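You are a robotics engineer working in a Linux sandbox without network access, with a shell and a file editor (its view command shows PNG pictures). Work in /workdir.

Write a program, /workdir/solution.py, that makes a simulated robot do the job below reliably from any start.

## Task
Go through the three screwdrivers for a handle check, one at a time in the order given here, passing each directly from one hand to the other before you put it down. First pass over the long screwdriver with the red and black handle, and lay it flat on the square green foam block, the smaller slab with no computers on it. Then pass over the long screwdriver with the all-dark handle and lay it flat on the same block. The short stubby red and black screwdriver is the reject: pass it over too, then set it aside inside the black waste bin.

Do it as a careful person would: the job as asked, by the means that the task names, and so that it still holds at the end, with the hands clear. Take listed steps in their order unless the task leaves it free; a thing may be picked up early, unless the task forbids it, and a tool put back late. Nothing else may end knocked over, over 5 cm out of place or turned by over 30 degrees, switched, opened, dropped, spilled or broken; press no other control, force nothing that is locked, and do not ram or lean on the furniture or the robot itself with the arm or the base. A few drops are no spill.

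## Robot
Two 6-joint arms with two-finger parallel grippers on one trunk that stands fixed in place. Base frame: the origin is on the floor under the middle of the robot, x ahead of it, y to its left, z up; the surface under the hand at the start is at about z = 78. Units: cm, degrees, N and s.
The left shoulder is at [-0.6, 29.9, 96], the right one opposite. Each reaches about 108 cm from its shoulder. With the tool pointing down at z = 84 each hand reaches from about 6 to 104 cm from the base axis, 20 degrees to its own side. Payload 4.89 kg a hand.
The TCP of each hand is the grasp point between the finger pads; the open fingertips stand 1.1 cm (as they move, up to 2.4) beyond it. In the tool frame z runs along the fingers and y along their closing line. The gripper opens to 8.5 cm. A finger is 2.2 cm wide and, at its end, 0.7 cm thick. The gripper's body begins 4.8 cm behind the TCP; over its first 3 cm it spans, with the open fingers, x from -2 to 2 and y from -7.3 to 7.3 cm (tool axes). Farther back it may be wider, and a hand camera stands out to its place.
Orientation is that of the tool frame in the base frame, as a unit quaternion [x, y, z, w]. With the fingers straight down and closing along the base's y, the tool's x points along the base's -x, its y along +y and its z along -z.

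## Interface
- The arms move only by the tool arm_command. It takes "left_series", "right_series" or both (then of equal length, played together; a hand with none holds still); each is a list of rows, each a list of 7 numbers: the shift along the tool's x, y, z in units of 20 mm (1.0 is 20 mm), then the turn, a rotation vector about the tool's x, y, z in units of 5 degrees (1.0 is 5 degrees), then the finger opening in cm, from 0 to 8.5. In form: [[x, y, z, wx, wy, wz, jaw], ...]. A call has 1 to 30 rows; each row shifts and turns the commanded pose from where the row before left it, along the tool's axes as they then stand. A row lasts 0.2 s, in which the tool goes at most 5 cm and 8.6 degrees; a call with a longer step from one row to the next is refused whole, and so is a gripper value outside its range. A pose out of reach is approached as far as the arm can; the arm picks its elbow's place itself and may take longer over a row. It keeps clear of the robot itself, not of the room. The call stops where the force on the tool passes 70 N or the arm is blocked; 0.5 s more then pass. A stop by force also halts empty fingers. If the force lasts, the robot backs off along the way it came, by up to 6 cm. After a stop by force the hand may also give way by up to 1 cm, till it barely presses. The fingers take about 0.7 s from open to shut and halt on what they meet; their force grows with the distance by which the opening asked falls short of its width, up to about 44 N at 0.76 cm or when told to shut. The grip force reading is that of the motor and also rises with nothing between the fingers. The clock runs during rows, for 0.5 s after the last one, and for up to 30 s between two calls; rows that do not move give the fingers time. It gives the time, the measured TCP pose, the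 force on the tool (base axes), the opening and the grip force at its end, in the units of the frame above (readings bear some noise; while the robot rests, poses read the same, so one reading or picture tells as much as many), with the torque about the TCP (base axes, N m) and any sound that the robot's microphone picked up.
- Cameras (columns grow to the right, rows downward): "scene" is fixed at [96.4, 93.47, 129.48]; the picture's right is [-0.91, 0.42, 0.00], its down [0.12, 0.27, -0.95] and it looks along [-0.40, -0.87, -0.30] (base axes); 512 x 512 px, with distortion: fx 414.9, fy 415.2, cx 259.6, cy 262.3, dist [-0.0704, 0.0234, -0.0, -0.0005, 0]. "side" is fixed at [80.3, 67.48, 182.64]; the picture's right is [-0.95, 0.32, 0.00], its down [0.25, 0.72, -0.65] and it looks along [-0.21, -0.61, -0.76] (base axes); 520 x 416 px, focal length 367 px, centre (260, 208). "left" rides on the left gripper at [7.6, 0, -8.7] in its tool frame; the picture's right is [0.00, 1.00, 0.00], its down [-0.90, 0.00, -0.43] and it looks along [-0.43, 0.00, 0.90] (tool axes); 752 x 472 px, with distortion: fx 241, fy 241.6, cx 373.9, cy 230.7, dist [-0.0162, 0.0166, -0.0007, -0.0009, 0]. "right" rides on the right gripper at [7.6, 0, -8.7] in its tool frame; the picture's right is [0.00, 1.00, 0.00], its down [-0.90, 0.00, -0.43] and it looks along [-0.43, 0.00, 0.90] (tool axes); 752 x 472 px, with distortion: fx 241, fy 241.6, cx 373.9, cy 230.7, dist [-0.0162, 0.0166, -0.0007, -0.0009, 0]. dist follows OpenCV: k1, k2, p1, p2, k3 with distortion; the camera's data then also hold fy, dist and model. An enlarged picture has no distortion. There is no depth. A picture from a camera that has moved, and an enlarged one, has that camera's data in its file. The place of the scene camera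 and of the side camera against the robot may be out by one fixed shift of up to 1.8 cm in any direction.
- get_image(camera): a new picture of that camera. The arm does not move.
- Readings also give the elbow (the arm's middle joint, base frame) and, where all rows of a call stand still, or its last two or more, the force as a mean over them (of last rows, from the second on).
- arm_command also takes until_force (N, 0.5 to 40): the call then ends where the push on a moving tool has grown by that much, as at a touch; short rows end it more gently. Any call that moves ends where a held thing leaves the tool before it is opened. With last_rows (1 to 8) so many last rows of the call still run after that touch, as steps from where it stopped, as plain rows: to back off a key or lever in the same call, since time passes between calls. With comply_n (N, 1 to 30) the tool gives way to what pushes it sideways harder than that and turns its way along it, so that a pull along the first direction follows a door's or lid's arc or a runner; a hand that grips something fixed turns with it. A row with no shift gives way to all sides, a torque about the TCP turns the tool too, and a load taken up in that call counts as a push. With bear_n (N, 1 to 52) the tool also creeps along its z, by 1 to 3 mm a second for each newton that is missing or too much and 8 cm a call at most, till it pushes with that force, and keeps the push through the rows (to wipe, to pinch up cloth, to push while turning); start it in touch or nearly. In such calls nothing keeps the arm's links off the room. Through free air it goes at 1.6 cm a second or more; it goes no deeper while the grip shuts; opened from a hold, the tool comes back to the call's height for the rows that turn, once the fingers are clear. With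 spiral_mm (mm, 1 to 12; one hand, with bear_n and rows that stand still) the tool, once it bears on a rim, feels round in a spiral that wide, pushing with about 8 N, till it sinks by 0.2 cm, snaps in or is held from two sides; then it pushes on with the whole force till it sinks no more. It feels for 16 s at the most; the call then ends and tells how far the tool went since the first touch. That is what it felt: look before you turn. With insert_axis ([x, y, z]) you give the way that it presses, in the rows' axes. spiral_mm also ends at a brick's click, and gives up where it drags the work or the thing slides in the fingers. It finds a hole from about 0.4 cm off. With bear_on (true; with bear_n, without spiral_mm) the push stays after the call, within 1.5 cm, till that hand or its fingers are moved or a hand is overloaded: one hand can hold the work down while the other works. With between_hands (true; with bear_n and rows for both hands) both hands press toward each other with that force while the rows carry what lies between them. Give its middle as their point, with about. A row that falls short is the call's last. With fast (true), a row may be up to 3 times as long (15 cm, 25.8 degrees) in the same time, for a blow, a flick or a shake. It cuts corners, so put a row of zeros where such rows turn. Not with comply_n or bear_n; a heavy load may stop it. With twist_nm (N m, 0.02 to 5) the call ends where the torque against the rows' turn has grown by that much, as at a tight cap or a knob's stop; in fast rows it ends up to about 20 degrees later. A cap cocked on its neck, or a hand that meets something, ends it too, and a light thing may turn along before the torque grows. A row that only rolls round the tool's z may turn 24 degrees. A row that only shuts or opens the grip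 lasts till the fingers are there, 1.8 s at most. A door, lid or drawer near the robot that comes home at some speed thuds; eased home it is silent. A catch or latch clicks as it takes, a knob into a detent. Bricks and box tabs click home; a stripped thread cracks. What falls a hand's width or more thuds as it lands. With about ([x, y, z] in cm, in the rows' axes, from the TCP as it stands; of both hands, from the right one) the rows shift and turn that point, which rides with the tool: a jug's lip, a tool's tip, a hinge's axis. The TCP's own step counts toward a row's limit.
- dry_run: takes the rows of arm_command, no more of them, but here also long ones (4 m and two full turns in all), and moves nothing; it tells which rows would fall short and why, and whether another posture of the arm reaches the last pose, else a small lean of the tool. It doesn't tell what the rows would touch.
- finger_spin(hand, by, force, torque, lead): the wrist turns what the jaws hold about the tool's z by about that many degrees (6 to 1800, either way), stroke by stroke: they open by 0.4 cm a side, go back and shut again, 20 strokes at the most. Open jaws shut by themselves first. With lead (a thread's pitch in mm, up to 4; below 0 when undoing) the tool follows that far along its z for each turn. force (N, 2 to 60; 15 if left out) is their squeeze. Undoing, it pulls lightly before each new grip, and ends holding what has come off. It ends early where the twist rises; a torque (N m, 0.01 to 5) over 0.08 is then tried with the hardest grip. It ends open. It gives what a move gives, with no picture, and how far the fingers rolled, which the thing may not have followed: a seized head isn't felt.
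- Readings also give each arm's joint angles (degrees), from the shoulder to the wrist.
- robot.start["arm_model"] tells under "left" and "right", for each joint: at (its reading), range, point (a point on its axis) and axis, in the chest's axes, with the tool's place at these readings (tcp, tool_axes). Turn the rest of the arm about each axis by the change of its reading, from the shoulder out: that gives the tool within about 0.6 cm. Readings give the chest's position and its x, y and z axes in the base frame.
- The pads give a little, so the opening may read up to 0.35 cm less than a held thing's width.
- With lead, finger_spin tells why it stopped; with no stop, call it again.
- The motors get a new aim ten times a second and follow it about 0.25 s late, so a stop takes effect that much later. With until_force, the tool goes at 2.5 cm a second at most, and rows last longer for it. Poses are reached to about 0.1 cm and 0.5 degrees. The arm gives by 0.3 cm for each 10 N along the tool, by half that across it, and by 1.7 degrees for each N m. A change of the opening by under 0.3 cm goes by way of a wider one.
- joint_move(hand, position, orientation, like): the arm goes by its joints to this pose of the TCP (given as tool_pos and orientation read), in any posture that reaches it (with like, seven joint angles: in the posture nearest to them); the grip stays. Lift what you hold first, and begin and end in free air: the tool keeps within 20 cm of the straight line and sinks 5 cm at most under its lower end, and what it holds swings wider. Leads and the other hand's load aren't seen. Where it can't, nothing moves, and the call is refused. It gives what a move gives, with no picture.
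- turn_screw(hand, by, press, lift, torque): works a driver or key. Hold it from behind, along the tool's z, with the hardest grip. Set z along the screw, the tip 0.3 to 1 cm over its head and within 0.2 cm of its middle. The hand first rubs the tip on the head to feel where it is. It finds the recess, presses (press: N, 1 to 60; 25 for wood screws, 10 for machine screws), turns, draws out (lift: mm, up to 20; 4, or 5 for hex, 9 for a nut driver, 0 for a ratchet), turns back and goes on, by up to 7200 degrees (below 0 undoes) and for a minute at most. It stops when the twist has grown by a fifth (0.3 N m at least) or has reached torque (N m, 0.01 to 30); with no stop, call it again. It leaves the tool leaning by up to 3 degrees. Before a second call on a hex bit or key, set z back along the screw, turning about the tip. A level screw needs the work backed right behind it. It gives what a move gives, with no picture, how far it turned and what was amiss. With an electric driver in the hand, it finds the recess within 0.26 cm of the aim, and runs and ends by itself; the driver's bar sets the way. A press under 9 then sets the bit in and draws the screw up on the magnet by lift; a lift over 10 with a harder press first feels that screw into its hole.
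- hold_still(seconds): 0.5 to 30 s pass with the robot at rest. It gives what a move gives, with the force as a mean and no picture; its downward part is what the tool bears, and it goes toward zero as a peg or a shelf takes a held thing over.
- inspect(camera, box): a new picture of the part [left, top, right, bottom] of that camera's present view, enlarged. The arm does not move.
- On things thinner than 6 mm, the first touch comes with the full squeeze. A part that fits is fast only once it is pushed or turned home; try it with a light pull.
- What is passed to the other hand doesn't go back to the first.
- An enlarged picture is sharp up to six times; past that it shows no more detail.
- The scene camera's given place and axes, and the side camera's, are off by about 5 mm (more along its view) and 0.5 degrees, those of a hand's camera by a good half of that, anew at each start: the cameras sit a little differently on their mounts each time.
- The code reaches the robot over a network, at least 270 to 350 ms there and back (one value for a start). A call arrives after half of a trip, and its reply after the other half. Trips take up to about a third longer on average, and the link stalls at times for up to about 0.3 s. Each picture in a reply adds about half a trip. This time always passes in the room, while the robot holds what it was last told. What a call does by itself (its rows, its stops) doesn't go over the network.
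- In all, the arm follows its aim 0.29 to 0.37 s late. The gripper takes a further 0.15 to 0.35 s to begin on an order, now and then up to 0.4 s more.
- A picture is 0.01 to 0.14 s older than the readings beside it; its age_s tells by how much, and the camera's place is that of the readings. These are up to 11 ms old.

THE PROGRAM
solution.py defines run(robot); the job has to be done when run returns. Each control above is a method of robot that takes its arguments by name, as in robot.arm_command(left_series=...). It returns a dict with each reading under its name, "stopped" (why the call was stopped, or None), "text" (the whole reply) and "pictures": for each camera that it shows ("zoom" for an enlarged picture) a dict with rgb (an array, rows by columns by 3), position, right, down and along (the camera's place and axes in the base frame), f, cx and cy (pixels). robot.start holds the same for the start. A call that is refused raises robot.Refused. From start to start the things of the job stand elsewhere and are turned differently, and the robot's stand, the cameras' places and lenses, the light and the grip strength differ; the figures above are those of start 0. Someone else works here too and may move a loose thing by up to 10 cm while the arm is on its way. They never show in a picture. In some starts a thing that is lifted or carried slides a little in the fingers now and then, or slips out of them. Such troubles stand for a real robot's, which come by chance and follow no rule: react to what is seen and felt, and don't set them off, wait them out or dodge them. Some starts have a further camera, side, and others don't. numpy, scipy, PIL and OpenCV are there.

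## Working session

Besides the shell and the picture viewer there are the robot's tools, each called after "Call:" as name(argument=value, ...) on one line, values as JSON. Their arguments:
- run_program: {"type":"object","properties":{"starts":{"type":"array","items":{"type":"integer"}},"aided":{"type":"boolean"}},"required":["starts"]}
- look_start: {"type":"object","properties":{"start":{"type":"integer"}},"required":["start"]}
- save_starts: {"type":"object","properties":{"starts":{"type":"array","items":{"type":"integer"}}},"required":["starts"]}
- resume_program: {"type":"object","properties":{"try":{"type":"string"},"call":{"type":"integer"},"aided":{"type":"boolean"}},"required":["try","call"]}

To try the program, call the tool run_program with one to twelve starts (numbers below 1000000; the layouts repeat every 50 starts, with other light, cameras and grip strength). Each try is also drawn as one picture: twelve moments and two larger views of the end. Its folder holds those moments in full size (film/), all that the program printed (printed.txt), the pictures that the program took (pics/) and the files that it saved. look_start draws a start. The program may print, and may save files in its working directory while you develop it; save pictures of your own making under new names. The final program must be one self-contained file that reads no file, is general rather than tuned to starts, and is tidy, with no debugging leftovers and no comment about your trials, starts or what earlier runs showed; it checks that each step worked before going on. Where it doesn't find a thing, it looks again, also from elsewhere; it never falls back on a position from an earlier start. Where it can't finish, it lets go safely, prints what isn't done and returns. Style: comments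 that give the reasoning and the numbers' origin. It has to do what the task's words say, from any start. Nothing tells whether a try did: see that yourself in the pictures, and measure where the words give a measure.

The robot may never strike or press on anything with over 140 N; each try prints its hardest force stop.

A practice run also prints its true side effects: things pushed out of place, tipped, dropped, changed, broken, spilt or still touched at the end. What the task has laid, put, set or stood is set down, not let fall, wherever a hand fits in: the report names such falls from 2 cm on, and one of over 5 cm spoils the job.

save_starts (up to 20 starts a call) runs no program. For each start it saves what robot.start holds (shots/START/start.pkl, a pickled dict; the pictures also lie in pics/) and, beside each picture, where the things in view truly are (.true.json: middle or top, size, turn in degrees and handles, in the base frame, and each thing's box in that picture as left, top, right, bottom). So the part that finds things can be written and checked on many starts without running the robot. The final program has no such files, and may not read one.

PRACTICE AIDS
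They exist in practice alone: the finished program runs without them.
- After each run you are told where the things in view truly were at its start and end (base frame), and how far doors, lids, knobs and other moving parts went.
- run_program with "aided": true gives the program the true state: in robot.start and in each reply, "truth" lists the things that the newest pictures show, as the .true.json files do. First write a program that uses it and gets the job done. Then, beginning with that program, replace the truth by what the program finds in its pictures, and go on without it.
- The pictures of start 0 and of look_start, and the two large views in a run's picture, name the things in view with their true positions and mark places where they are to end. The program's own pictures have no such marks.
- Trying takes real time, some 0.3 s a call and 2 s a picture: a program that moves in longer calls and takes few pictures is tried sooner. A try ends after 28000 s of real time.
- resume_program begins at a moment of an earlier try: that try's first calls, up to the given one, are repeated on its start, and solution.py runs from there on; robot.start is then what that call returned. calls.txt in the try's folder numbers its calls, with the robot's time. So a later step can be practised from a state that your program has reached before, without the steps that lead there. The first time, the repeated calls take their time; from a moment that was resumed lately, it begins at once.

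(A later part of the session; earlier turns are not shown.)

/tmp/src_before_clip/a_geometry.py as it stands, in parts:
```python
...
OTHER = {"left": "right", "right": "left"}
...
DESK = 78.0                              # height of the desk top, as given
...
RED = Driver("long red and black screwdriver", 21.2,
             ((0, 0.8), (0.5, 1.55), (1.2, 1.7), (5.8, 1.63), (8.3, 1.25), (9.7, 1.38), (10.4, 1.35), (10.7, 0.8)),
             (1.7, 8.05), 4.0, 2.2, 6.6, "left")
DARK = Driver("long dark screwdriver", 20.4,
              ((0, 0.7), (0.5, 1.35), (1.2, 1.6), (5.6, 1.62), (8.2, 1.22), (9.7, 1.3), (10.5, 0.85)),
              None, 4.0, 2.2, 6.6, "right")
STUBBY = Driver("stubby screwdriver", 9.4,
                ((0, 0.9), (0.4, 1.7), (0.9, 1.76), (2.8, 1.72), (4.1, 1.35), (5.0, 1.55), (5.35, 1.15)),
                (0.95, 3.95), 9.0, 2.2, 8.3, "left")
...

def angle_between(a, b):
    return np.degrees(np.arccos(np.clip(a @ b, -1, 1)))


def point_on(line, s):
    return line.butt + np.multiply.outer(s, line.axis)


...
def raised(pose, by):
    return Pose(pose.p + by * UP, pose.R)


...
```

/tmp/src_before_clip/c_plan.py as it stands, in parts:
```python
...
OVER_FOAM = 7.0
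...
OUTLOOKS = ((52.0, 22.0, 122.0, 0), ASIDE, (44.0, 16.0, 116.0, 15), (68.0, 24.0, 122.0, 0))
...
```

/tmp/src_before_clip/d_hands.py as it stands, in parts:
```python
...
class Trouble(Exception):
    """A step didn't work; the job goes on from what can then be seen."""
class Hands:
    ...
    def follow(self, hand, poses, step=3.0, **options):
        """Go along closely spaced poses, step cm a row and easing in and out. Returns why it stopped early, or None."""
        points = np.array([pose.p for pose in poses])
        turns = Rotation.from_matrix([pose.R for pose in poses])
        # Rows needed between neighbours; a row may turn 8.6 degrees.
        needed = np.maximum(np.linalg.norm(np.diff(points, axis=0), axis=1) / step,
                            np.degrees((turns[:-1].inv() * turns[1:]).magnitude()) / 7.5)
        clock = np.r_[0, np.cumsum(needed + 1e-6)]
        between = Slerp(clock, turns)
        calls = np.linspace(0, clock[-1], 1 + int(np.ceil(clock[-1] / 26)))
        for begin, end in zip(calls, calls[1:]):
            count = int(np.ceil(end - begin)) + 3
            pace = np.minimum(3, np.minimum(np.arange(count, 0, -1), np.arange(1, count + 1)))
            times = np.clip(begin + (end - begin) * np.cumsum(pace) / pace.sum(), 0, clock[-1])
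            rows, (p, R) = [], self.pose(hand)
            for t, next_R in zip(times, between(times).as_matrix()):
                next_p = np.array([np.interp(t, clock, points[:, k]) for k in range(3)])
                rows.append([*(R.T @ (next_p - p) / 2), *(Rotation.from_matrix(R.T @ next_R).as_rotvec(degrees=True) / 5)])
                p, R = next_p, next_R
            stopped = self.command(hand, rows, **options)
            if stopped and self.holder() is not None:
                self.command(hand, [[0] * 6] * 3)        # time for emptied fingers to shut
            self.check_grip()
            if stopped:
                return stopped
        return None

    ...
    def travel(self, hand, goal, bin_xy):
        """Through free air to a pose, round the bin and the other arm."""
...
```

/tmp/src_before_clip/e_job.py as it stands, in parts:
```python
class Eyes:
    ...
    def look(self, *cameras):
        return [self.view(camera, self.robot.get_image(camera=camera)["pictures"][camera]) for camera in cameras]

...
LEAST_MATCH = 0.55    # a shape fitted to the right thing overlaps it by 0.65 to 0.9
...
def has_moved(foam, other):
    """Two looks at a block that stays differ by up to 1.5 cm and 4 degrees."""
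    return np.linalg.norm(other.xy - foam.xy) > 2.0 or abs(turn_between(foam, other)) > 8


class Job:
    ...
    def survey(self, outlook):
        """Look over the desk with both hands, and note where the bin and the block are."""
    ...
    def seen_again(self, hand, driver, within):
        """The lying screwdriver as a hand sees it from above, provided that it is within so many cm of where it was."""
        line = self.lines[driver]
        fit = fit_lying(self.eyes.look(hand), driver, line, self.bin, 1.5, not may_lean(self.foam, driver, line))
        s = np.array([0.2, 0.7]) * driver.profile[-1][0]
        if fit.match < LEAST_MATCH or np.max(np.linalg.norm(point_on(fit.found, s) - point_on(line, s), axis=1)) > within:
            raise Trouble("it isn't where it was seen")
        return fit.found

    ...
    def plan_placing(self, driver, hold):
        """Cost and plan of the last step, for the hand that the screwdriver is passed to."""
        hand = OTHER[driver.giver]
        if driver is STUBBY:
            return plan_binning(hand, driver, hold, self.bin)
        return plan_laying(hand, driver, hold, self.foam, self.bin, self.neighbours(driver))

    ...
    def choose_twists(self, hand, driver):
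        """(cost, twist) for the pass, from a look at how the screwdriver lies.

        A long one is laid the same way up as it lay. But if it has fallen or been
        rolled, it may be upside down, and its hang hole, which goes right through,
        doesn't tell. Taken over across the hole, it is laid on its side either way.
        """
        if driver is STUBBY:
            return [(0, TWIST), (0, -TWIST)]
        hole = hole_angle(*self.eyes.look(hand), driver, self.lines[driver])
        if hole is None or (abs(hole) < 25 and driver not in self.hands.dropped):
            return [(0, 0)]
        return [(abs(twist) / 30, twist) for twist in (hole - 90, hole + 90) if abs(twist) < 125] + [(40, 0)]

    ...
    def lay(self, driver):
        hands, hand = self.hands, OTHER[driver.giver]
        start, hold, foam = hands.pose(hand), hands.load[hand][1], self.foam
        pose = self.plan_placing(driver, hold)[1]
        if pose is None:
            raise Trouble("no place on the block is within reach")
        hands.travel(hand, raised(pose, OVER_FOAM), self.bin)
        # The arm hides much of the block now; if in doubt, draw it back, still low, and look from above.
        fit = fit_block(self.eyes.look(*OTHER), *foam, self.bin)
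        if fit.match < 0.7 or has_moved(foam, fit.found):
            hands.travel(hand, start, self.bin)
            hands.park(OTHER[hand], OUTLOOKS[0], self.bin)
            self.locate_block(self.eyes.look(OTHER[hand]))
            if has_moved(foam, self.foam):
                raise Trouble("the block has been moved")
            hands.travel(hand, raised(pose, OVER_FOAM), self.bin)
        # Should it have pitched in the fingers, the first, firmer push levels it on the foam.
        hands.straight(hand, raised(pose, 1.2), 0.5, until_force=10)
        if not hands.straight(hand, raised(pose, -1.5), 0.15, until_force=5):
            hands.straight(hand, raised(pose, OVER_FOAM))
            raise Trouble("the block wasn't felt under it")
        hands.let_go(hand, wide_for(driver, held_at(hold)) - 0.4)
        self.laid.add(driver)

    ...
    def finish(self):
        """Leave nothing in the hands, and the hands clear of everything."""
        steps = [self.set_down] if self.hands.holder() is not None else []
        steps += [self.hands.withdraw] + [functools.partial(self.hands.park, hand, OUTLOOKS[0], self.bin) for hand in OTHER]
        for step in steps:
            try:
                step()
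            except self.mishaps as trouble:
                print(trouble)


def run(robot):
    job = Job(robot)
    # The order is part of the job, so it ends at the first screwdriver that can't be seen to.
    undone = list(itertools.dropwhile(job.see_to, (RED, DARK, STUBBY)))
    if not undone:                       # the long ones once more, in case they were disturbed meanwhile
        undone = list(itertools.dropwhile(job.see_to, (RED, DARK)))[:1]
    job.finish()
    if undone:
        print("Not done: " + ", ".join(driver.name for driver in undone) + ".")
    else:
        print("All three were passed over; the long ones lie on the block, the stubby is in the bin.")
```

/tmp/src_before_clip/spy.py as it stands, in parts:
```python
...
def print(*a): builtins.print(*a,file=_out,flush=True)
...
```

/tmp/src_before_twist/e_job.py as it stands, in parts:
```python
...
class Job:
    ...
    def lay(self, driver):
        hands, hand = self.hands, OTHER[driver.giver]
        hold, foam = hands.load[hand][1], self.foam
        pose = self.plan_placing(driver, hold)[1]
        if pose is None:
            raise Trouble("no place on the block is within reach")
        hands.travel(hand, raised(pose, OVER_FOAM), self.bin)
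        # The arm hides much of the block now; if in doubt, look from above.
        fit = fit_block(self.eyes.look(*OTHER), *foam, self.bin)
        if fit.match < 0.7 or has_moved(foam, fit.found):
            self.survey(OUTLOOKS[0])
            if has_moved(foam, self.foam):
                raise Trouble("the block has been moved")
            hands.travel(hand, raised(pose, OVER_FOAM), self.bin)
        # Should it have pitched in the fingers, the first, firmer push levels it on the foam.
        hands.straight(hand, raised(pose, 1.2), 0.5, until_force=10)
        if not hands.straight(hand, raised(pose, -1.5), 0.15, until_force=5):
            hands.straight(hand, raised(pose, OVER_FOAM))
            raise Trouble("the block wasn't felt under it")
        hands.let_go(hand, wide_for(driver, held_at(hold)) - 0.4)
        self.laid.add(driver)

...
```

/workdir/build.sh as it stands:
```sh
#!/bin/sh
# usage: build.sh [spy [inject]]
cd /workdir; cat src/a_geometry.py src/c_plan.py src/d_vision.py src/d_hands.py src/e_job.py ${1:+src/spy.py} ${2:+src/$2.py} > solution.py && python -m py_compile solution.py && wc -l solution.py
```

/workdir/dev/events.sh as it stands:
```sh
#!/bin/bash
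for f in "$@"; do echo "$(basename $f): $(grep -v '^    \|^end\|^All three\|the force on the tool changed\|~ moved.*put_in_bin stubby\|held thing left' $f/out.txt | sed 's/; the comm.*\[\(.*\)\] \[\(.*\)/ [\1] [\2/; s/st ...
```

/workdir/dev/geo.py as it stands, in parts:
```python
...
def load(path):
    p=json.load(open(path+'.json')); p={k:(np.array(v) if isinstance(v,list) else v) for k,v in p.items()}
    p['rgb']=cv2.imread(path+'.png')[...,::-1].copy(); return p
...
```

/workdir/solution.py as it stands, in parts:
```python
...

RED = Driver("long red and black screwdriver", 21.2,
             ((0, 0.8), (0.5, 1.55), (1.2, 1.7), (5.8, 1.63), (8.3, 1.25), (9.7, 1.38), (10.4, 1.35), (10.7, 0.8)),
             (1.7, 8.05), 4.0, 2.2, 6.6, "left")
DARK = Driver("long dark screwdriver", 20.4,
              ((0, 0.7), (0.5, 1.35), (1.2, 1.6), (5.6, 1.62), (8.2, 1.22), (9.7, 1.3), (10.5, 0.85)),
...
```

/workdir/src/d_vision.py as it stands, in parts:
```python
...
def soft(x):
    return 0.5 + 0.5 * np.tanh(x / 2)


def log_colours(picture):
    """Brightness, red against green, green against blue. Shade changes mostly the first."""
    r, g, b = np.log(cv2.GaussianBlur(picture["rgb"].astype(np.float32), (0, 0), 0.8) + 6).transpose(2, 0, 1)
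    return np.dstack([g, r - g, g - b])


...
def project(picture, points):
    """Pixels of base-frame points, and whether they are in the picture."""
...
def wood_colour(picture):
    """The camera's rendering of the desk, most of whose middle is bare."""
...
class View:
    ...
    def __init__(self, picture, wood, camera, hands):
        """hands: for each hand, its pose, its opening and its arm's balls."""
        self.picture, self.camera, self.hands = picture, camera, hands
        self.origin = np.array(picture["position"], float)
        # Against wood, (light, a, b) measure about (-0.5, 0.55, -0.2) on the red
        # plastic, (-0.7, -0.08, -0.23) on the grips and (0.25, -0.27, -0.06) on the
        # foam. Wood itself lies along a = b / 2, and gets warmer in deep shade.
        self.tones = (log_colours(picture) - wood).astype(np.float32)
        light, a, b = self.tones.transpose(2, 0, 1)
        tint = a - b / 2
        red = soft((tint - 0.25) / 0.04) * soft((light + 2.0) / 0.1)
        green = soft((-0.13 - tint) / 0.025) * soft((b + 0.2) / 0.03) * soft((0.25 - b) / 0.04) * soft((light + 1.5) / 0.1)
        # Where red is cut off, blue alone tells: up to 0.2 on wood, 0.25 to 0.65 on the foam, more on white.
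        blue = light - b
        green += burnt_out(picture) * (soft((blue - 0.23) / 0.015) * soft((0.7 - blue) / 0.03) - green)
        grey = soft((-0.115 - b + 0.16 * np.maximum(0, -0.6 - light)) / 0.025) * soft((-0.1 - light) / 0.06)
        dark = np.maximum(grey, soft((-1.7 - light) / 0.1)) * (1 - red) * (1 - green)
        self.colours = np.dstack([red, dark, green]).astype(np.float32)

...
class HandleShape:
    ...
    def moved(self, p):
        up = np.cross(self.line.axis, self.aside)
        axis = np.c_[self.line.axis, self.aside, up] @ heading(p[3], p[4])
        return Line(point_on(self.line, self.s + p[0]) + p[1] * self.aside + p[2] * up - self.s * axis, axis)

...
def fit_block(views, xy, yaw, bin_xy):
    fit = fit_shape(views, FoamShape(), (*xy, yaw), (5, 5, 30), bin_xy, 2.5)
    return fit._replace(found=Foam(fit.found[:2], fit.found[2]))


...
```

```bash
cd /workdir && python - <<'EOF'
p='src/e_job.py'; s=open(p).read()
old=s[s.index("        start, hold, foam = hands.pose(hand)"):s.index("        # Should it have pitched")]
new='''        hold, foam = hands.load[hand][1], self.foam
        pose = self.plan_placing(driver, hold)[1]
        if pose is None:
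            raise Trouble("no place on the block is within reach")
        hands.travel(hand, raised(pose, OVER_FOAM), self.bin)
        # The block may have been moved. The arm hides much of it now, so if in doubt, look from above.
        fit = fit_block(self.eyes.look(*OTHER), *foam, self.bin)
        if fit.match < 0.7 or has_moved(foam, fit.found):
            self.survey(OUTLOOKS[0])
            if has_moved(foam, self.foam):
                raise Trouble("the block has been moved")
            hands.travel(hand, raised(pose, OVER_FOAM), self.bin)
'''
s=s.replace(old,new)
s=s.replace("abs(hole) < 25 and","abs(hole) < 30 and")
open(p,'w').write(s)
EOF
./build.sh spy doubt; cd dev; cat > t_wood.py <<'EOF'
from vis import *
S=pickle.load(open('/tmp/surveys.pkl','rb'))
d=[]
for s,(run,L) in S.items():
    for l in L:
        p=l['pic']; x, y = np.meshgrid(np.arange(50.0, 72.0), np.arange(-30.0, 40.0))
        pixels, seen = project(p, np.dstack([x, y, np.full_like(x, DESK)])); u, v = pixels[seen].astype(int).T
        d.append(wood_colour(p)[1]-np.median(log_colours(p)[v, u], axis=0)[1])
print(np.percentile(d,[0,5,50,95,99,100]).round(3).tolist())
EOF
python t_wood.py; grep -h "    block" /workdir/runs/01[2-9]*/out.txt | awk '{print $3}' | sort | head -12 | tr '\n' ' '
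```

```text
1633 solution.py
[-0.007, -0.003, 0.002, 0.007, 0.018, 0.079]
m0.78 m0.78 m0.79 m0.80 m0.80 m0.80 m0.81 m0.81 m0.81 m0.81 m0.82 m0.82 
```

Call:
run_program(starts=[131,132,138,158,273,170,216,175], aided=true)

```text
start 131: the program ran to its end; ended at 441 s after 166 calls; force stops 0; side effects: none; picture: runs/027_start131/film.png
truly, at the start (base frame, cm): flat screwdriver middle [57.0, 44.9, 79.5], turned 33.0 degrees; foam block middle [84.6, 2.6, 79.2], turned -163.0 degrees; cross screwdriver middle [55.1, -35.2, 79.5], turned 134.0 degrees; stubby screwdriver middle [46.4, -13.1, 79.6], turned 150.0 degrees; waste bin middle [83.8, -34.0, 91.5], turned -174.0 degrees
truly, at the end (base frame, cm): flat screwdriver middle [82.8, 5.3, 82.0], turned -179.0 degrees; foam block middle [84.6, 2.6, 79.2], turned -163.0 degrees; cross screwdriver middle [83.3, -0.4, 81.7], turned 180.0 degrees; stubby screwdriver middle [78.7, -36.5, 81.7], turned -136.0 degrees; waste bin middle [83.8, -34.0, 91.5], turned -174.0 degrees; network cable middle [49.9, 19.7, 78.3]
truly, parts that move: yellow cable a-end plug latch turns from 0 (shut) to 4 (open) degrees: -0 at the start, -0 to -0 on the way, -0 at the end; yellow cable b-end plug latch turns from 0 (shut) to 4 (open) degrees: -0 at the start, -0 to 4 on the way, -0 at the end; charge level button slides from 0 (shut) to 1 (open) mm: -0 at the start, -0 to -0 on the way, -0 at the end; node 1 power button slides from 0 (shut) to 1 (open) mm: -0 at the start, -0 to -0 on the way, -0 at the end; monitor power button slides from 0 (shut) to 2 (open) mm: -0 at the start, -0 to -0 on the way, -0 at the end

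start 132: the program ran to its end; ended at 402 s after 146 calls; force stops 0; side effects: none; picture: runs/027_start132/film.png
truly, at the start (base frame, cm): flat screwdriver middle [58.8, 34.2, 79.5], turned 103.0 degrees; foam block middle [62.9, 10.5, 79.2], turned 177.0 degrees; cross screwdriver middle [53.3, -24.8, 79.5], turned -171.0 degrees; stubby screwdriver middle [46.6, -5.2, 79.6], turned 47.0 degrees; waste bin middle [79.2, -26.5, 91.5], turned -102.0 degrees
truly, at the end (base frame, cm): flat screwdriver middle [60.0, 13.2, 82.0], turned 75.0 degrees; foam block middle [62.9, 10.6, 79.2], turned 177.0 degrees; cross screwdriver middle [66.1, 10.9, 82.0], turned 74.0 degrees; stubby screwdriver middle [74.7, -29.3, 81.0], turned -137.0 degrees; waste bin middle [79.2, -26.5, 91.5], turned -101.0 degrees; network cable middle [45.3, 19.6, 78.3]
truly, parts that move: yellow cable b-end plug latch turns from 0 (shut) to 4 (open) degrees: -0 at the start, -0 to -0 on the way, -0 at the end; yellow cable a-end plug latch turns from 0 (shut) to 4 (open) degrees: -0 at the start, -0 to -0 on the way, -0 at the end; node 1 power button slides from 0 (shut) to 1 (open) mm: -0 at the start, -0 to -0 on the way, -0 at the end; charge level button slides from 0 (shut) to 1 (open) mm: -0 at the start, -0 to -0 on the way, -0 at the end; monitor power button slides from 0 (shut) to 2 (open) mm: -0 at the start, -0 to -0 on the way, -0 at the end

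start 138: the program ran to its end; ended at 402 s after 145 calls; force stops 0; side effects: none; picture: runs/027_start138/film.png
truly, at the start (base frame, cm): flat screwdriver middle [58.3, 35.4, 79.5], turned -148.0 degrees; foam block middle [76.1, -5.5, 79.2], turned 17.0 degrees; cross screwdriver middle [60.3, -43.5, 79.5], turned -51.0 degrees; stubby screwdriver middle [53.5, -15.1, 79.6], turned -77.0 degrees; waste bin middle [83.9, -37.7, 91.5], turned -172.0 degrees
truly, at the end (base frame, cm): flat screwdriver middle [79.1, -4.5, 82.0], turned 93.0 degrees; foam block middle [76.1, -5.5, 79.2], turned 17.0 degrees; cross screwdriver middle [72.0, -4.9, 82.0], turned 96.0 degrees; stubby screwdriver middle [78.6, -38.9, 81.5], turned -150.0 degrees; waste bin middle [83.9, -37.7, 91.5], turned -172.0 degrees
truly, parts that move: power strip switch turns from -11 (shut) to 11 (open) degrees: -11 at the start, -11 to -11 on the way, -11 at the end; node 1 cooling fan turns from 0 (shut) to 360 (open) degrees: -0 at the start, -0 to -0 on the way, -0 at the end; node 1 power button slides from 0 (shut) to 1 (open) mm: -0 at the start, -0 to -0 on the way, -0 at the end; charge level button slides from 0 (shut) to 1 (open) mm: -0 at the start, -0 to -0 on the way, -0 at the end; yellow cable a-end plug latch turns from 0 (shut) to 4 (open) degrees: -0 at the start, -0 to -0 on the way, -0 at the end; yellow cable b-end plug latch turns from 0 (shut) to 4 (open) degrees: -0 at the start, -0 to -0 on the way, -0 at the end; monitor power button slides from 0 (shut) to 2 (open) mm: -0 at the start, -0 to -0 on the way, -0 at the end

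start 158: the program ran to its end; ended at 390 s after 143 calls; force stops 0; side effects: none; picture: runs/027_start158/film.png
truly, at the start (base frame, cm): flat screwdriver middle [68.0, 36.0, 79.5], turned 90.0 degrees; foam block middle [89.0, -11.8, 79.2], turned 64.0 degrees; cross screwdriver middle [61.8, -47.2, 79.5], turned -7.0 degrees; stubby screwdriver middle [54.8, -23.9, 79.6], turned 76.0 degrees; waste bin middle [87.1, -40.1, 91.5], turned -1.0 degrees
truly, at the end (base frame, cm): flat screwdriver middle [89.3, -8.0, 82.0], turned 140.0 degrees; foam block middle [88.9, -11.8, 79.2], turned 64.0 degrees; cross screwdriver middle [84.9, -13.5, 82.0], turned 141.0 degrees; stubby screwdriver middle [81.8, -42.0, 81.5], turned -147.0 degrees; waste bin middle [87.1, -40.1, 91.5], turned -1.0 degrees; network cable middle [55.3, 14.6, 78.3]
truly, parts that move: node 1 power button slides from 0 (shut) to 1 (open) mm: -0 at the start, -0 to -0 on the way, -0 at the end; yellow cable b-end plug latch turns from 0 (shut) to 4 (open) degrees: -0 at the start, -0 to -0 on the way, -0 at the end; yellow cable a-end plug latch turns from 0 (shut) to 4 (open) degrees: -0 at the start, -0 to -0 on the way, -0 at the end; charge level button slides from 0 (shut) to 1 (open) mm: -0 at the start, -0 to -0 on the way, -0 at the end; monitor power button slides from 0 (shut) to 2 (open) mm: -0 at the start, -0 to -0 on the way, -0 at the end

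start 273: the program ran to its end; ended at 376 s after 142 calls; force stops 0; side effects: none; picture: runs/027_start273/film.png
truly, at the start (base frame, cm): flat screwdriver middle [51.2, 32.3, 79.5], turned 14.0 degrees; foam block middle [65.0, -2.2, 79.2], turned 58.0 degrees; cross screwdriver middle [53.0, -37.0, 79.5], turned 90.0 degrees; stubby screwdriver middle [46.9, -26.8, 79.6], turned -75.0 degrees; waste bin middle [71.2, -44.7, 91.5], turned 82.0 degrees
truly, at the end (base frame, cm): flat screwdriver middle [66.0, 0.6, 82.0], turned 137.0 degrees; foam block middle [64.9, -2.2, 79.2], turned 58.0 degrees; cross screwdriver middle [63.4, -5.7, 82.0], turned -45.0 degrees; stubby screwdriver middle [65.6, -46.1, 81.7], turned -150.0 degrees; waste bin middle [71.2, -44.7, 91.5], turned 82.0 degrees
truly, parts that move: yellow cable a-end plug latch turns from 0 (shut) to 4 (open) degrees: -0 at the start, -0 to -0 on the way, -0 at the end; node 1 power button slides from 0 (shut) to 1 (open) mm: -0 at the start, -0 to -0 on the way, -0 at the end; node 1 cooling fan turns from 0 (shut) to 360 (open) degrees: -0 at the start, -0 to -0 on the way, -0 at the end; yellow cable b-end plug latch turns from 0 (shut) to 4 (open) degrees: -0 at the start, -0 to -0 on the way, -0 at the end

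start 170: the program ran to its end; ended at 441 s after 165 calls; force stops 0; side effects: none; picture: runs/027_start170/film.png
truly, at the start (base frame, cm): flat screwdriver middle [58.7, 36.5, 79.5], turned -81.0 degrees; foam block middle [79.5, 2.2, 79.2], turned -1.0 degrees; cross screwdriver middle [60.0, -34.0, 79.5], turned -76.0 degrees; stubby screwdriver middle [48.9, -9.8, 79.6], turned 79.0 degrees; waste bin middle [82.4, -36.8, 91.5], turned 63.0 degrees
truly, at the end (base frame, cm): flat screwdriver middle [78.9, 5.8, 82.0], turned 164.0 degrees; foam block middle [79.4, 2.3, 79.2], turned -2.0 degrees; cross screwdriver middle [76.9, -0.7, 81.8], turned 168.0 degrees; stubby screwdriver middle [77.4, -38.8, 81.4], turned -138.0 degrees; waste bin middle [82.4, -36.8, 91.5], turned 63.0 degrees; network cable middle [50.3, 14.6, 78.3]
truly, parts that move: grey cable a-end plug latch turns from 0 (shut) to 4 (open) degrees: -0 at the start, -0 to -0 on the way, -0 at the end; power strip switch turns from -11 (shut) to 11 (open) degrees: -11 at the start, -11 to -11 on the way, -11 at the end; yellow cable a-end plug latch turns from 0 (shut) to 4 (open) degrees: -0 at the start, -0 to -0 on the way, -0 at the end; yellow cable b-end plug latch turns from 0 (shut) to 4 (open) degrees: -0 at the start, -0 to -0 on the way, -0 at the end; charge level button slides from 0 (shut) to 1 (open) mm: -0 at the start, -0 to -0 on the way, -0 at the end; node 1 power button slides from 0 (shut) to 1 (open) mm: -0 at the start, -0 to -0 on the way, -0 at the end; node 1 cooling fan turns from 0 (shut) to 360 (open) degrees: -0 at the start, -0 to -0 on the way, -0 at the end; monitor power button slides from 0 (shut) to 2 (open) mm: -0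 at the start, -0 to -0 on the way, -0 at the end

start 216: the program ran to its end; ended at 399 s after 143 calls; force stops 0; side effects: none; picture: runs/027_start216/film.png
truly, at the start (base frame, cm): flat screwdriver middle [57.6, 38.7, 79.5], turned 20.0 degrees; foam block middle [83.5, -9.6, 79.2], turned -167.0 degrees; cross screwdriver middle [53.4, -35.6, 79.5], turned 23.0 degrees; stubby screwdriver middle [50.4, -20.3, 79.6], turned -110.0 degrees; waste bin middle [79.1, -37.7, 91.5], turned -88.0 degrees
truly, at the end (base frame, cm): flat screwdriver middle [79.6, -10.6, 82.0], turned 103.0 degrees; foam block middle [83.1, -9.1, 79.2], turned -168.0 degrees; cross screwdriver middle [85.8, -7.9, 82.0], turned 103.0 degrees; stubby screwdriver middle [73.4, -36.4, 82.1], turned 180.0 degrees; waste bin middle [79.1, -37.7, 91.5], turned -88.0 degrees; network cable middle [50.3, 14.6, 78.3]
truly, parts that move: yellow cable a-end plug latch turns from 0 (shut) to 4 (open) degrees: -0 at the start, -0 to -0 on the way, -0 at the end; yellow cable b-end plug latch turns from 0 (shut) to 4 (open) degrees: -0 at the start, -0 to -0 on the way, -0 at the end; charge level button slides from 0 (shut) to 1 (open) mm: -0 at the start, -0 to -0 on the way, -0 at the end; monitor power button slides from 0 (shut) to 2 (open) mm: -0 at the start, -0 to -0 on the way, -0 at the end

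start 175: the program ran to its end; ended at 441 s after 160 calls; force stops 0; side effects: none; picture: runs/027_start175/film.png
truly, at the start (base frame, cm): flat screwdriver middle [58.3, 40.3, 79.5], turned -31.0 degrees; foam block middle [83.6, -3.3, 79.2], turned -18.0 degrees; cross screwdriver middle [56.8, -32.1, 79.5], turned -116.0 degrees; stubby screwdriver middle [46.9, -7.6, 79.6], turned 32.0 degrees; waste bin middle [83.1, -30.8, 91.5], turned 176.0 degrees
truly, at the end (base frame, cm): flat screwdriver middle [84.2, -0.1, 82.0], turned 152.0 degrees; foam block middle [83.6, -3.2, 79.2], turned -18.0 degrees; cross screwdriver middle [80.5, -5.7, 82.0], turned 150.0 degrees; stubby screwdriver middle [79.6, -33.8, 79.7], turned -112.0 degrees; waste bin middle [83.1, -30.8, 91.5], turned 176.0 degrees; network cable middle [50.3, 19.6, 78.3]
truly, parts that move: grey cable a-end plug latch turns from 0 (shut) to 4 (open) degrees: -0 at the start, -0 to -0 on the way, -0 at the end; yellow cable b-end plug latch turns from 0 (shut) to 4 (open) degrees: -0 at the start, -0 to -0 on the way, -0 at the end; yellow cable a-end plug latch turns from 0 (shut) to 4 (open) degrees: -0 at the start, -0 to -0 on the way, -0 at the end; charge level button slides from 0 (shut) to 1 (open) mm: -0 at the start, -0 to -0 on the way, -0 at the end; monitor power button slides from 0 (shut) to 2 (open) mm: -0 at the start, -0 to -0 on the way, -0 at the end
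```

```bash
cd /workdir && dev/events.sh runs/027_start* | cut -c1-900; for r in 131 158 273 216; do echo $r; grep "cand\|held\|    bin\|foam\|    fit" runs/027_start$r/out.txt | grep -v "^end" | awk '{o=$1; for(i=2;i<=NF;i++) if($i ~ /^[me][01]\./) o=o" "$i; if($1!="foam" && $1!="bin") printf "%s, ", o}'; echo; done; grep -h "^end" runs/027_start*/out.txt | cut -c1-330
```

```text
027_start131: hole -10.0 tilt 0|hole -8.0 tilt 0|DARK: slip right hand|hole -6.0 tilt 173|
027_start132: hole -10.0 tilt 0|hole -6.0 tilt 0|
027_start138: hole -10.0 tilt 0|hole -10.0 tilt 0|
027_start158: hole -10.0 tilt 0|hole -10.0 tilt 0|
027_start170: hole -8.0 tilt 0|hole -8.0 tilt 0|DARK: slip right hand|hole -8.0 tilt 0|
027_start175: hole -8.0 tilt 0|hole -8.0 tilt 0| ~105 stubby [48.3, -13.6, 79.6] 30.0 22|doubt 106 pick stubby|STUBBY: it isn't where it was seen|
027_start216: hole -10.0 tilt 0|hole -12.0 tilt 0|
027_start273: hole -10.0 tilt 0|hole -8.0 tilt 0|
131
cand e1.08, fit m0.83, held m0.78, held m0.80, cand e1.10, cand e1.12, fit m0.82, !, cand e1.09, fit m0.76, held m0.80, held m0.83, cand e0.89, cand e0.61, cand e1.11, cand e1.03, fit m0.83, held m0.79, held m0.75, cand e1.10, cand e0.89, cand e0.63, cand e1.11, 
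158
cand e1.08, fit m0.80, held m0.76, held m0.78, cand e1.03, cand e1.13, fit m0.86, held m0.74, held m0.79, cand e1.07, cand e1.06, fit m0.82, held m0.67, held m0.74, cand e1.00, cand e1.06, 
273
cand e1.07, fit m0.85, held m0.74, held m0.78, cand e1.03, cand e1.13, fit m0.87, held m0.82, held m0.80, cand e1.10, cand e1.06, fit m0.83, held m0.73, held m0.72, cand e1.03, cand e1.10, 
216
cand e1.10, fit m0.84, held m0.78, held m0.79, cand e1.09, cand e1.11, fit m0.82, held m0.74, held m0.78, cand e1.10, cand e1.08, fit m0.82, held m0.79, held m0.78, cand e1.08, cand e1.09, 
end 424.0 {'flat': ([82.8, 5.3, 82.0], -179.0, 0), 'foam': ([84.6, 2.6, 79.2], -163.0, 0), 'cross': ([83.3, -0.4, 81.7], 180.0, 101), 'stubby': ([78.7, -36.5, 81.7], -136.0, 115), 'waste': ([83.8, -34.0, 91.5], -174.0, 0)}
end 388.8 {'flat': ([60.0, 13.2, 82.0], 75.0, 0), 'foam': ([62.9, 10.6, 79.2], 177.0, 0), 'cross': ([66.1, 10.9, 82.0], 74.0, 0), 'stubby': ([74.7, -29.3, 81.0], -137.0, 131), 'waste': ([79.2, -26.5, 91.5], -101.0, 0)}
end 388.1 {'flat': ([79.1, -4.5, 82.0], 93.0, 0), 'foam': ([76.1, -5.5, 79.2], 17.0, 0), 'cross': ([72.0, -4.9, 82.0], 96.0, 0), 'stubby': ([78.6, -38.9, 81.5], -150.0, 116), 'waste': ([83.9, -37.7, 91.5], -172.0, 0)}
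end 377.8 {'flat': ([89.3, -8.0, 82.0], 140.0, 0), 'foam': ([88.9, -11.8, 79.2], 64.0, 0), 'cross': ([84.9, -13.5, 82.0], 141.0, 0), 'stubby': ([81.8, -42.0, 81.5], -147.0, 123), 'waste': ([87.1, -40.1, 91.5], -1.0, 0)}
end 426.7 {'flat': ([78.9, 5.8, 82.0], 164.0, 0), 'foam': ([79.4, 2.3, 79.2], -2.0, 0), 'cross': ([76.9, -0.7, 81.8], 168.0, 79), 'stubby': ([77.4, -38.8, 81.4], -138.0, 115), 'waste': ([82.4, -36.8, 91.5], 63.0, 0)}
end 428.6 {'flat': ([84.2, -0.1, 82.0], 152.0, 0), 'foam': ([83.6, -3.2, 79.2], -18.0, 0), 'cross': ([80.5, -5.7, 82.0], 150.0, 0), 'stubby': ([79.6, -33.8, 79.7], -112.0, 114), 'waste': ([83.1, -30.8, 91.5], 176.0, 0)}
end 384.6 {'flat': ([79.6, -10.6, 82.0], 103.0, 0), 'foam': ([83.1, -9.1, 79.2], -168.0, 0), 'cross': ([85.8, -7.9, 82.0], 103.0, 0), 'stubby': ([73.4, -36.4, 82.1], 180.0, 85), 'waste': ([79.1, -37.7, 91.5], -88.0, 0)}
end 363.2 {'flat': ([66.0, 0.6, 82.0], 137.0, 0), 'foam': ([64.9, -2.2, 79.2], 58.0, 0), 'cross': ([63.4, -5.7, 82.0], -45.0, 0), 'stubby': ([65.6, -46.1, 81.7], -150.0, 117), 'waste': ([71.2, -44.7, 91.5], 82.0, 0)}
```

```bash
cd /workdir && for d in runs/0*; do n=$(basename $d); f=$d/out.txt; [ -f $f ] || f=$d/printed.txt; if grep -q "def _inject\|BESIDE\|INJECT\|inject" $d/solution.py 2>/dev/null; then t=inj; else t=nat; fi; grep -h "slipped" $f | sed "s/^/$t $n /; s/ screwdriver: it slipped out of the//; s/long red and black/RED/; s/long dark/DARK/"; done | tr '\n' ';'; echo; cat src/inject.py; ls -d runs/0* | wc -l
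```

```text
nat 006_start0     raise Slipped("it slipped out of the %s hand" % hand);nat 006_start0 <run_path>.Slipped: it slipped out of the left hand;nat 007_start2 SLIP it slipped out of the left hand 30.2 [63.93 39.66 88.8 ] [ 45.9  -43.96 120.07];nat 007_start2 slipped {'flat': ([55.6, 37.9, 79.5], -171.0, 0), 'foam': ([73.2, 9.2, 79.2], 128.0, 0), 'cross': ([59.8, -43.1, 79.5], 50.0, 0), 'stubby': ([49.9, -16.6, 79.6], 161.0, 0), 'waste': ([84.2, -28.1, 91.5], 78.0, 0)};nat 009_start19 RED left hand;nat 009_start2 DARK right hand;nat 010_start20 DARK left hand;nat 010_start20 DARK left hand;nat 010_start26 RED left hand;nat 010_start28 DARK right hand;nat 010_start28 DARK right hand;nat 011_start36 DARK right hand;nat 011_start51 stubby left hand;nat 012_start133 stubby left hand;nat 012_start83 RED left hand;nat 014_start50 RED left hand;nat 014_start50 DARK right hand;nat 014_start50 stubby left hand;nat 014_start50 stubby right hand;nat 014_start54 RED right hand;nat 014_start54 DARK left hand;nat 014_start54 stubby right hand;nat 014_start54 stubby right hand;nat 014_start56 RED left hand;nat 014_start56 DARK left hand;nat 014_start56 stubby left hand;nat 014_start59 RED left hand;nat 014_start59 stubby left hand;nat 014_start60 RED left hand;nat 014_start60 DARK left hand;nat 014_start60 stubby left hand;nat 014_start61 RED right hand;nat 014_start61 RED right hand;nat 014_start61 DARK left hand;nat 014_start61 stubby left hand;nat 014_start62 RED left hand;nat 014_start62 DARK left hand;nat 014_start62 stubby right hand;nat 014_start63 RED left hand;nat 014_start63 DARK left hand;nat 014_start63 stubby left hand;nat 014_start64 DARK right hand;nat 014_start64 stubby left hand;nat 014_start65 RED left hand;nat 014_start65 DARK right hand;nat 014_start65 stubby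 right hand;nat 014_start73 RED left hand;nat 014_start73 RED left hand;nat 014_start73 DARK left hand;nat 014_start73 stubby left hand;nat 014_start73 stubby right hand;nat 014_start83 RED left hand;nat 014_start83 DARK left hand;nat 015_start100 RED left hand;nat 015_start100 DARK right hand;nat 015_start101 RED left hand;nat 015_start101 DARK right hand;nat 015_start102 RED right hand;nat 015_start102 DARK right hand;nat 015_start102 DARK left hand;nat 015_start103 RED left hand;nat 015_start103 DARK right hand;nat 015_start103 DARK right hand;nat 015_start104 DARK left hand;nat 015_start105 RED left hand;nat 015_start105 DARK right hand;nat 015_start106 RED left hand;nat 015_start106 DARK right hand;nat 015_start106 DARK right hand;nat 015_start107 RED left hand;nat 015_start107 DARK left hand;nat 015_start108 RED right hand;nat 015_start108 DARK right hand;nat 015_start109 RED left hand;nat 015_start109 RED left hand;nat 015_start109 DARK right hand;nat 015_start110 RED left hand;nat 015_start110 DARK right hand;nat 015_start111 RED left hand;nat 015_start111 DARK right hand;nat 015_start111 DARK left hand;nat 016_start83 RED right hand;inj 017_start133 RED left hand;inj 017_start133 RED left hand;nat 018_start119 stubby right hand;nat 018_start124 RED right hand;nat 018_start124 DARK right hand;nat 018_start124 stubby right hand;nat 019_start119 RED left hand;nat 019_start125 RED left hand;nat 019_start125 RED left hand;nat 019_start125 stubby right hand;nat 019_start126 RED left hand;nat 019_start126 RED left hand;nat 019_start126 RED left hand;nat 019_start128 stubby left hand;nat 019_start128 stubby left hand;nat 019_start130 stubby left hand;nat 020_start131 RED left hand;nat 020_start131 RED right hand;nat 020_start134 RED left hand;nat 020_start134 DARK right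 hand;nat 020_start134 DARK right hand;nat 020_start135 RED left hand;nat 027_start131 DARK right hand;nat 027_start170 DARK right hand;

# dev only: let a carried screwdriver fall at a random point, to exercise the recovery
_rng=np.random.default_rng(int(time.time()*1000)%2**31); _plan={}; _cmd=Hands.command
for _d in (RED,DARK):
    _ph=int(_rng.random()<0.15); _plan[_d,_ph]=_rng.uniform(6,32) if not _ph else _rng.uniform(3,16 if _d is not STUBBY else 36)
def _command(H,hand,rows,**o):
    L=H.load[hand]
    if L is None or H.load[OTHER[hand]] is not None or o: return _cmd(H,hand,rows,**o)
    key=(L[0],int(hand!=L[0].giver))
    if key not in _plan: return _cmd(H,hand,rows,**o)
    for i,row in enumerate(rows):
        _plan[key]-=2*np.linalg.norm(row[:3])
        if _plan[key]<0:
            del _plan[key]; w=H.width(hand)
            R=[[float(v) for v in r]+[0.0 if k<i-1 else w+0.7] for k,r in enumerate(list(rows[:i+2])+[[0]*6]*2)][:30]
            H.readings=H.robot.arm_command(**{hand+'_series':R}); at=in_base(H.pose(hand),L[1])
            _cmd(H,hand,[[0]*6]*3); print('DROP',KEY[key[0].name],key[1],point_on(at,4).round(1),'yaw %.0f'%yaw_of(at.axis)); return 'dropped'
    return _cmd(H,hand,rows,**o)
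Hands.command=_command
128
```

```bash
cd /workdir && ./build.sh && (python -m pyflakes solution.py 2>&1 | head; awk 'length>120{print FILENAME": "FNR": "length}' solution.py; python - <<'EOF'
import ast,re
src=open('solution.py').read(); t=ast.parse(src)
names=[]
for n in ast.walk(t):
    if isinstance(n,(ast.FunctionDef,ast.ClassDef)): names.append(n.name)
for n in t.body:
    if isinstance(n,ast.Assign):
        for x in ast.walk(n.targets[0]):
            if isinstance(x,ast.Name): names.append(x.id)
for n in sorted(set(names)):
    c=len(re.findall(r'\b'+n+r'\b',src))
    if c<2: print('unused',n)
# unused params / locals
for f in ast.walk(t):
    if isinstance(f,ast.FunctionDef):
        loads={x.id for x in ast.walk(f) if isinstance(x,ast.Name) and isinstance(x.ctx,ast.Load)}
        st={x.id for x in ast.walk(f) if isinstance(x,ast.Name) and isinstance(x.ctx,ast.Store)}|{a.arg for a in f.args.args}
        u=st-loads-{'_','self'}
        if u: print(f.name,u)
EOF
head -c 600 solution.py; wc -l solution.py; grep -n -i "start [0-9]\|trial\|\brun \|earlier\|debug" solution.py)
```

```text
1554 solution.py
python3.13: No module named pyflakes
solution.py: 712: 123
solution.py: 1145: 123
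solution.py: 1343: 122
solution.py: 1536: 124
unused angle_between
import functools
import itertools
from collections import namedtuple

import cv2
import numpy as np
from scipy.optimize import least_squares
from scipy.spatial.transform import Rotation, Slerp

UP = np.array([0.0, 0.0, 1.0])
OTHER = {"left": "right", "right": "left"}
SIDE = {"left": 1.0, "right": -1.0}      # sign of y on that hand's side

# ---------------------------------------------------------------------------
# The things of the job. Lengths are in cm, angles in degrees throughout.
# ---------------------------------------------------------------------------

DESK = 78.0                1554 solution.py
322:    """What speaks against a run of poses: narrow gaps, a stretched arm, the last joint near its end."""
```

```bash
cd /workdir && python - <<'EOF'
def sub(p,a,b):
    s=open(p).read(); assert s.count(a)==1,(p,a,s.count(a)); open(p,'w').write(s.replace(a,b))
sub('src/a_geometry.py','import functools\n','''"""Handle check of three screwdrivers with two arms.

Each screwdriver in turn is found with the hand cameras, picked up by the hand
on its side, passed to the other hand low over the desk, and lowered until it
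is felt to touch: the long ones onto the foam block, the stubby onto the floor
of the bin. It counts as done once it is seen in its place. After any trouble,
such as a slip or a thing that has been moved, the job goes on from what the
hands hold and the cameras see.
"""

import functools
''')
sub('src/a_geometry.py','''def angle_between(a, b):
    return np.degrees(np.arccos(np.clip(a @ b, -1, 1)))


''','')
sub('src/d_vision.py','''        green = soft((-0.13 - tint) / 0.025) * soft((b + 0.2) / 0.03) * soft((0.25 - b) / 0.04) * soft((light + 1.5) / 0.1)
''','''        green = (soft((-0.13 - tint) / 0.025) * soft((b + 0.2) / 0.03) * soft((0.25 - b) / 0.04)
                 * soft((light + 1.5) / 0.1))
''')
sub('src/d_hands.py','''                rows.append([*(R.T @ (next_p - p) / 2), *(Rotation.from_matrix(R.T @ next_R).as_rotvec(degrees=True) / 5)])
''','''                shift, turn = R.T @ (next_p - p), Rotation.from_matrix(R.T @ next_R).as_rotvec(degrees=True)
                rows.append([*(shift / 2), *(turn / 5)])     # a row's units are 2 cm and 5 degrees
''')
sub('src/e_job.py','''        if fit.match < LEAST_MATCH or np.max(np.linalg.norm(point_on(fit.found, s) - point_on(line, s), axis=1)) > within:
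''','''        off = np.linalg.norm(point_on(fit.found, s) - point_on(line, s), axis=1)
        if fit.match < LEAST_MATCH or np.max(off) > within:
''')
sub('src/e_job.py','''        steps += [self.hands.withdraw] + [functools.partial(self.hands.park, hand, OUTLOOKS[0], self.bin) for hand in OTHER]
''','''        steps += [self.hands.withdraw]
        steps += [functools.partial(self.hands.park, hand, OUTLOOKS[0], self.bin) for hand in OTHER]
''')
sub('src/e_job.py','''    # The order is part of the job, so it ends at the first screwdriver that can't be seen to.
    undone = list(itertools.dropwhile(job.see_to, (RED, DARK, STUBBY)))
    if not undone:                       # the long ones once more, in case they were disturbed meanwhile
        undone = list(itertools.dropwhile(job.see_to, (RED, DARK)))[:1]
    job.finish()
''','''    try:
        # The order is part of the job, so it ends at the first screwdriver that can't be seen to.
        undone = list(itertools.dropwhile(job.see_to, (RED, DARK, STUBBY)))
        if not undone:                   # the long ones once more, in case they were disturbed meanwhile
            undone = list(itertools.dropwhile(job.see_to, (RED, DARK)))[:1]
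    finally:
        job.finish()
''')
EOF
./build.sh; awk 'length>120{print FILENAME": "FNR": "length}' solution.py; ./build.sh spy
```

```text
1566 solution.py
1638 solution.py
```

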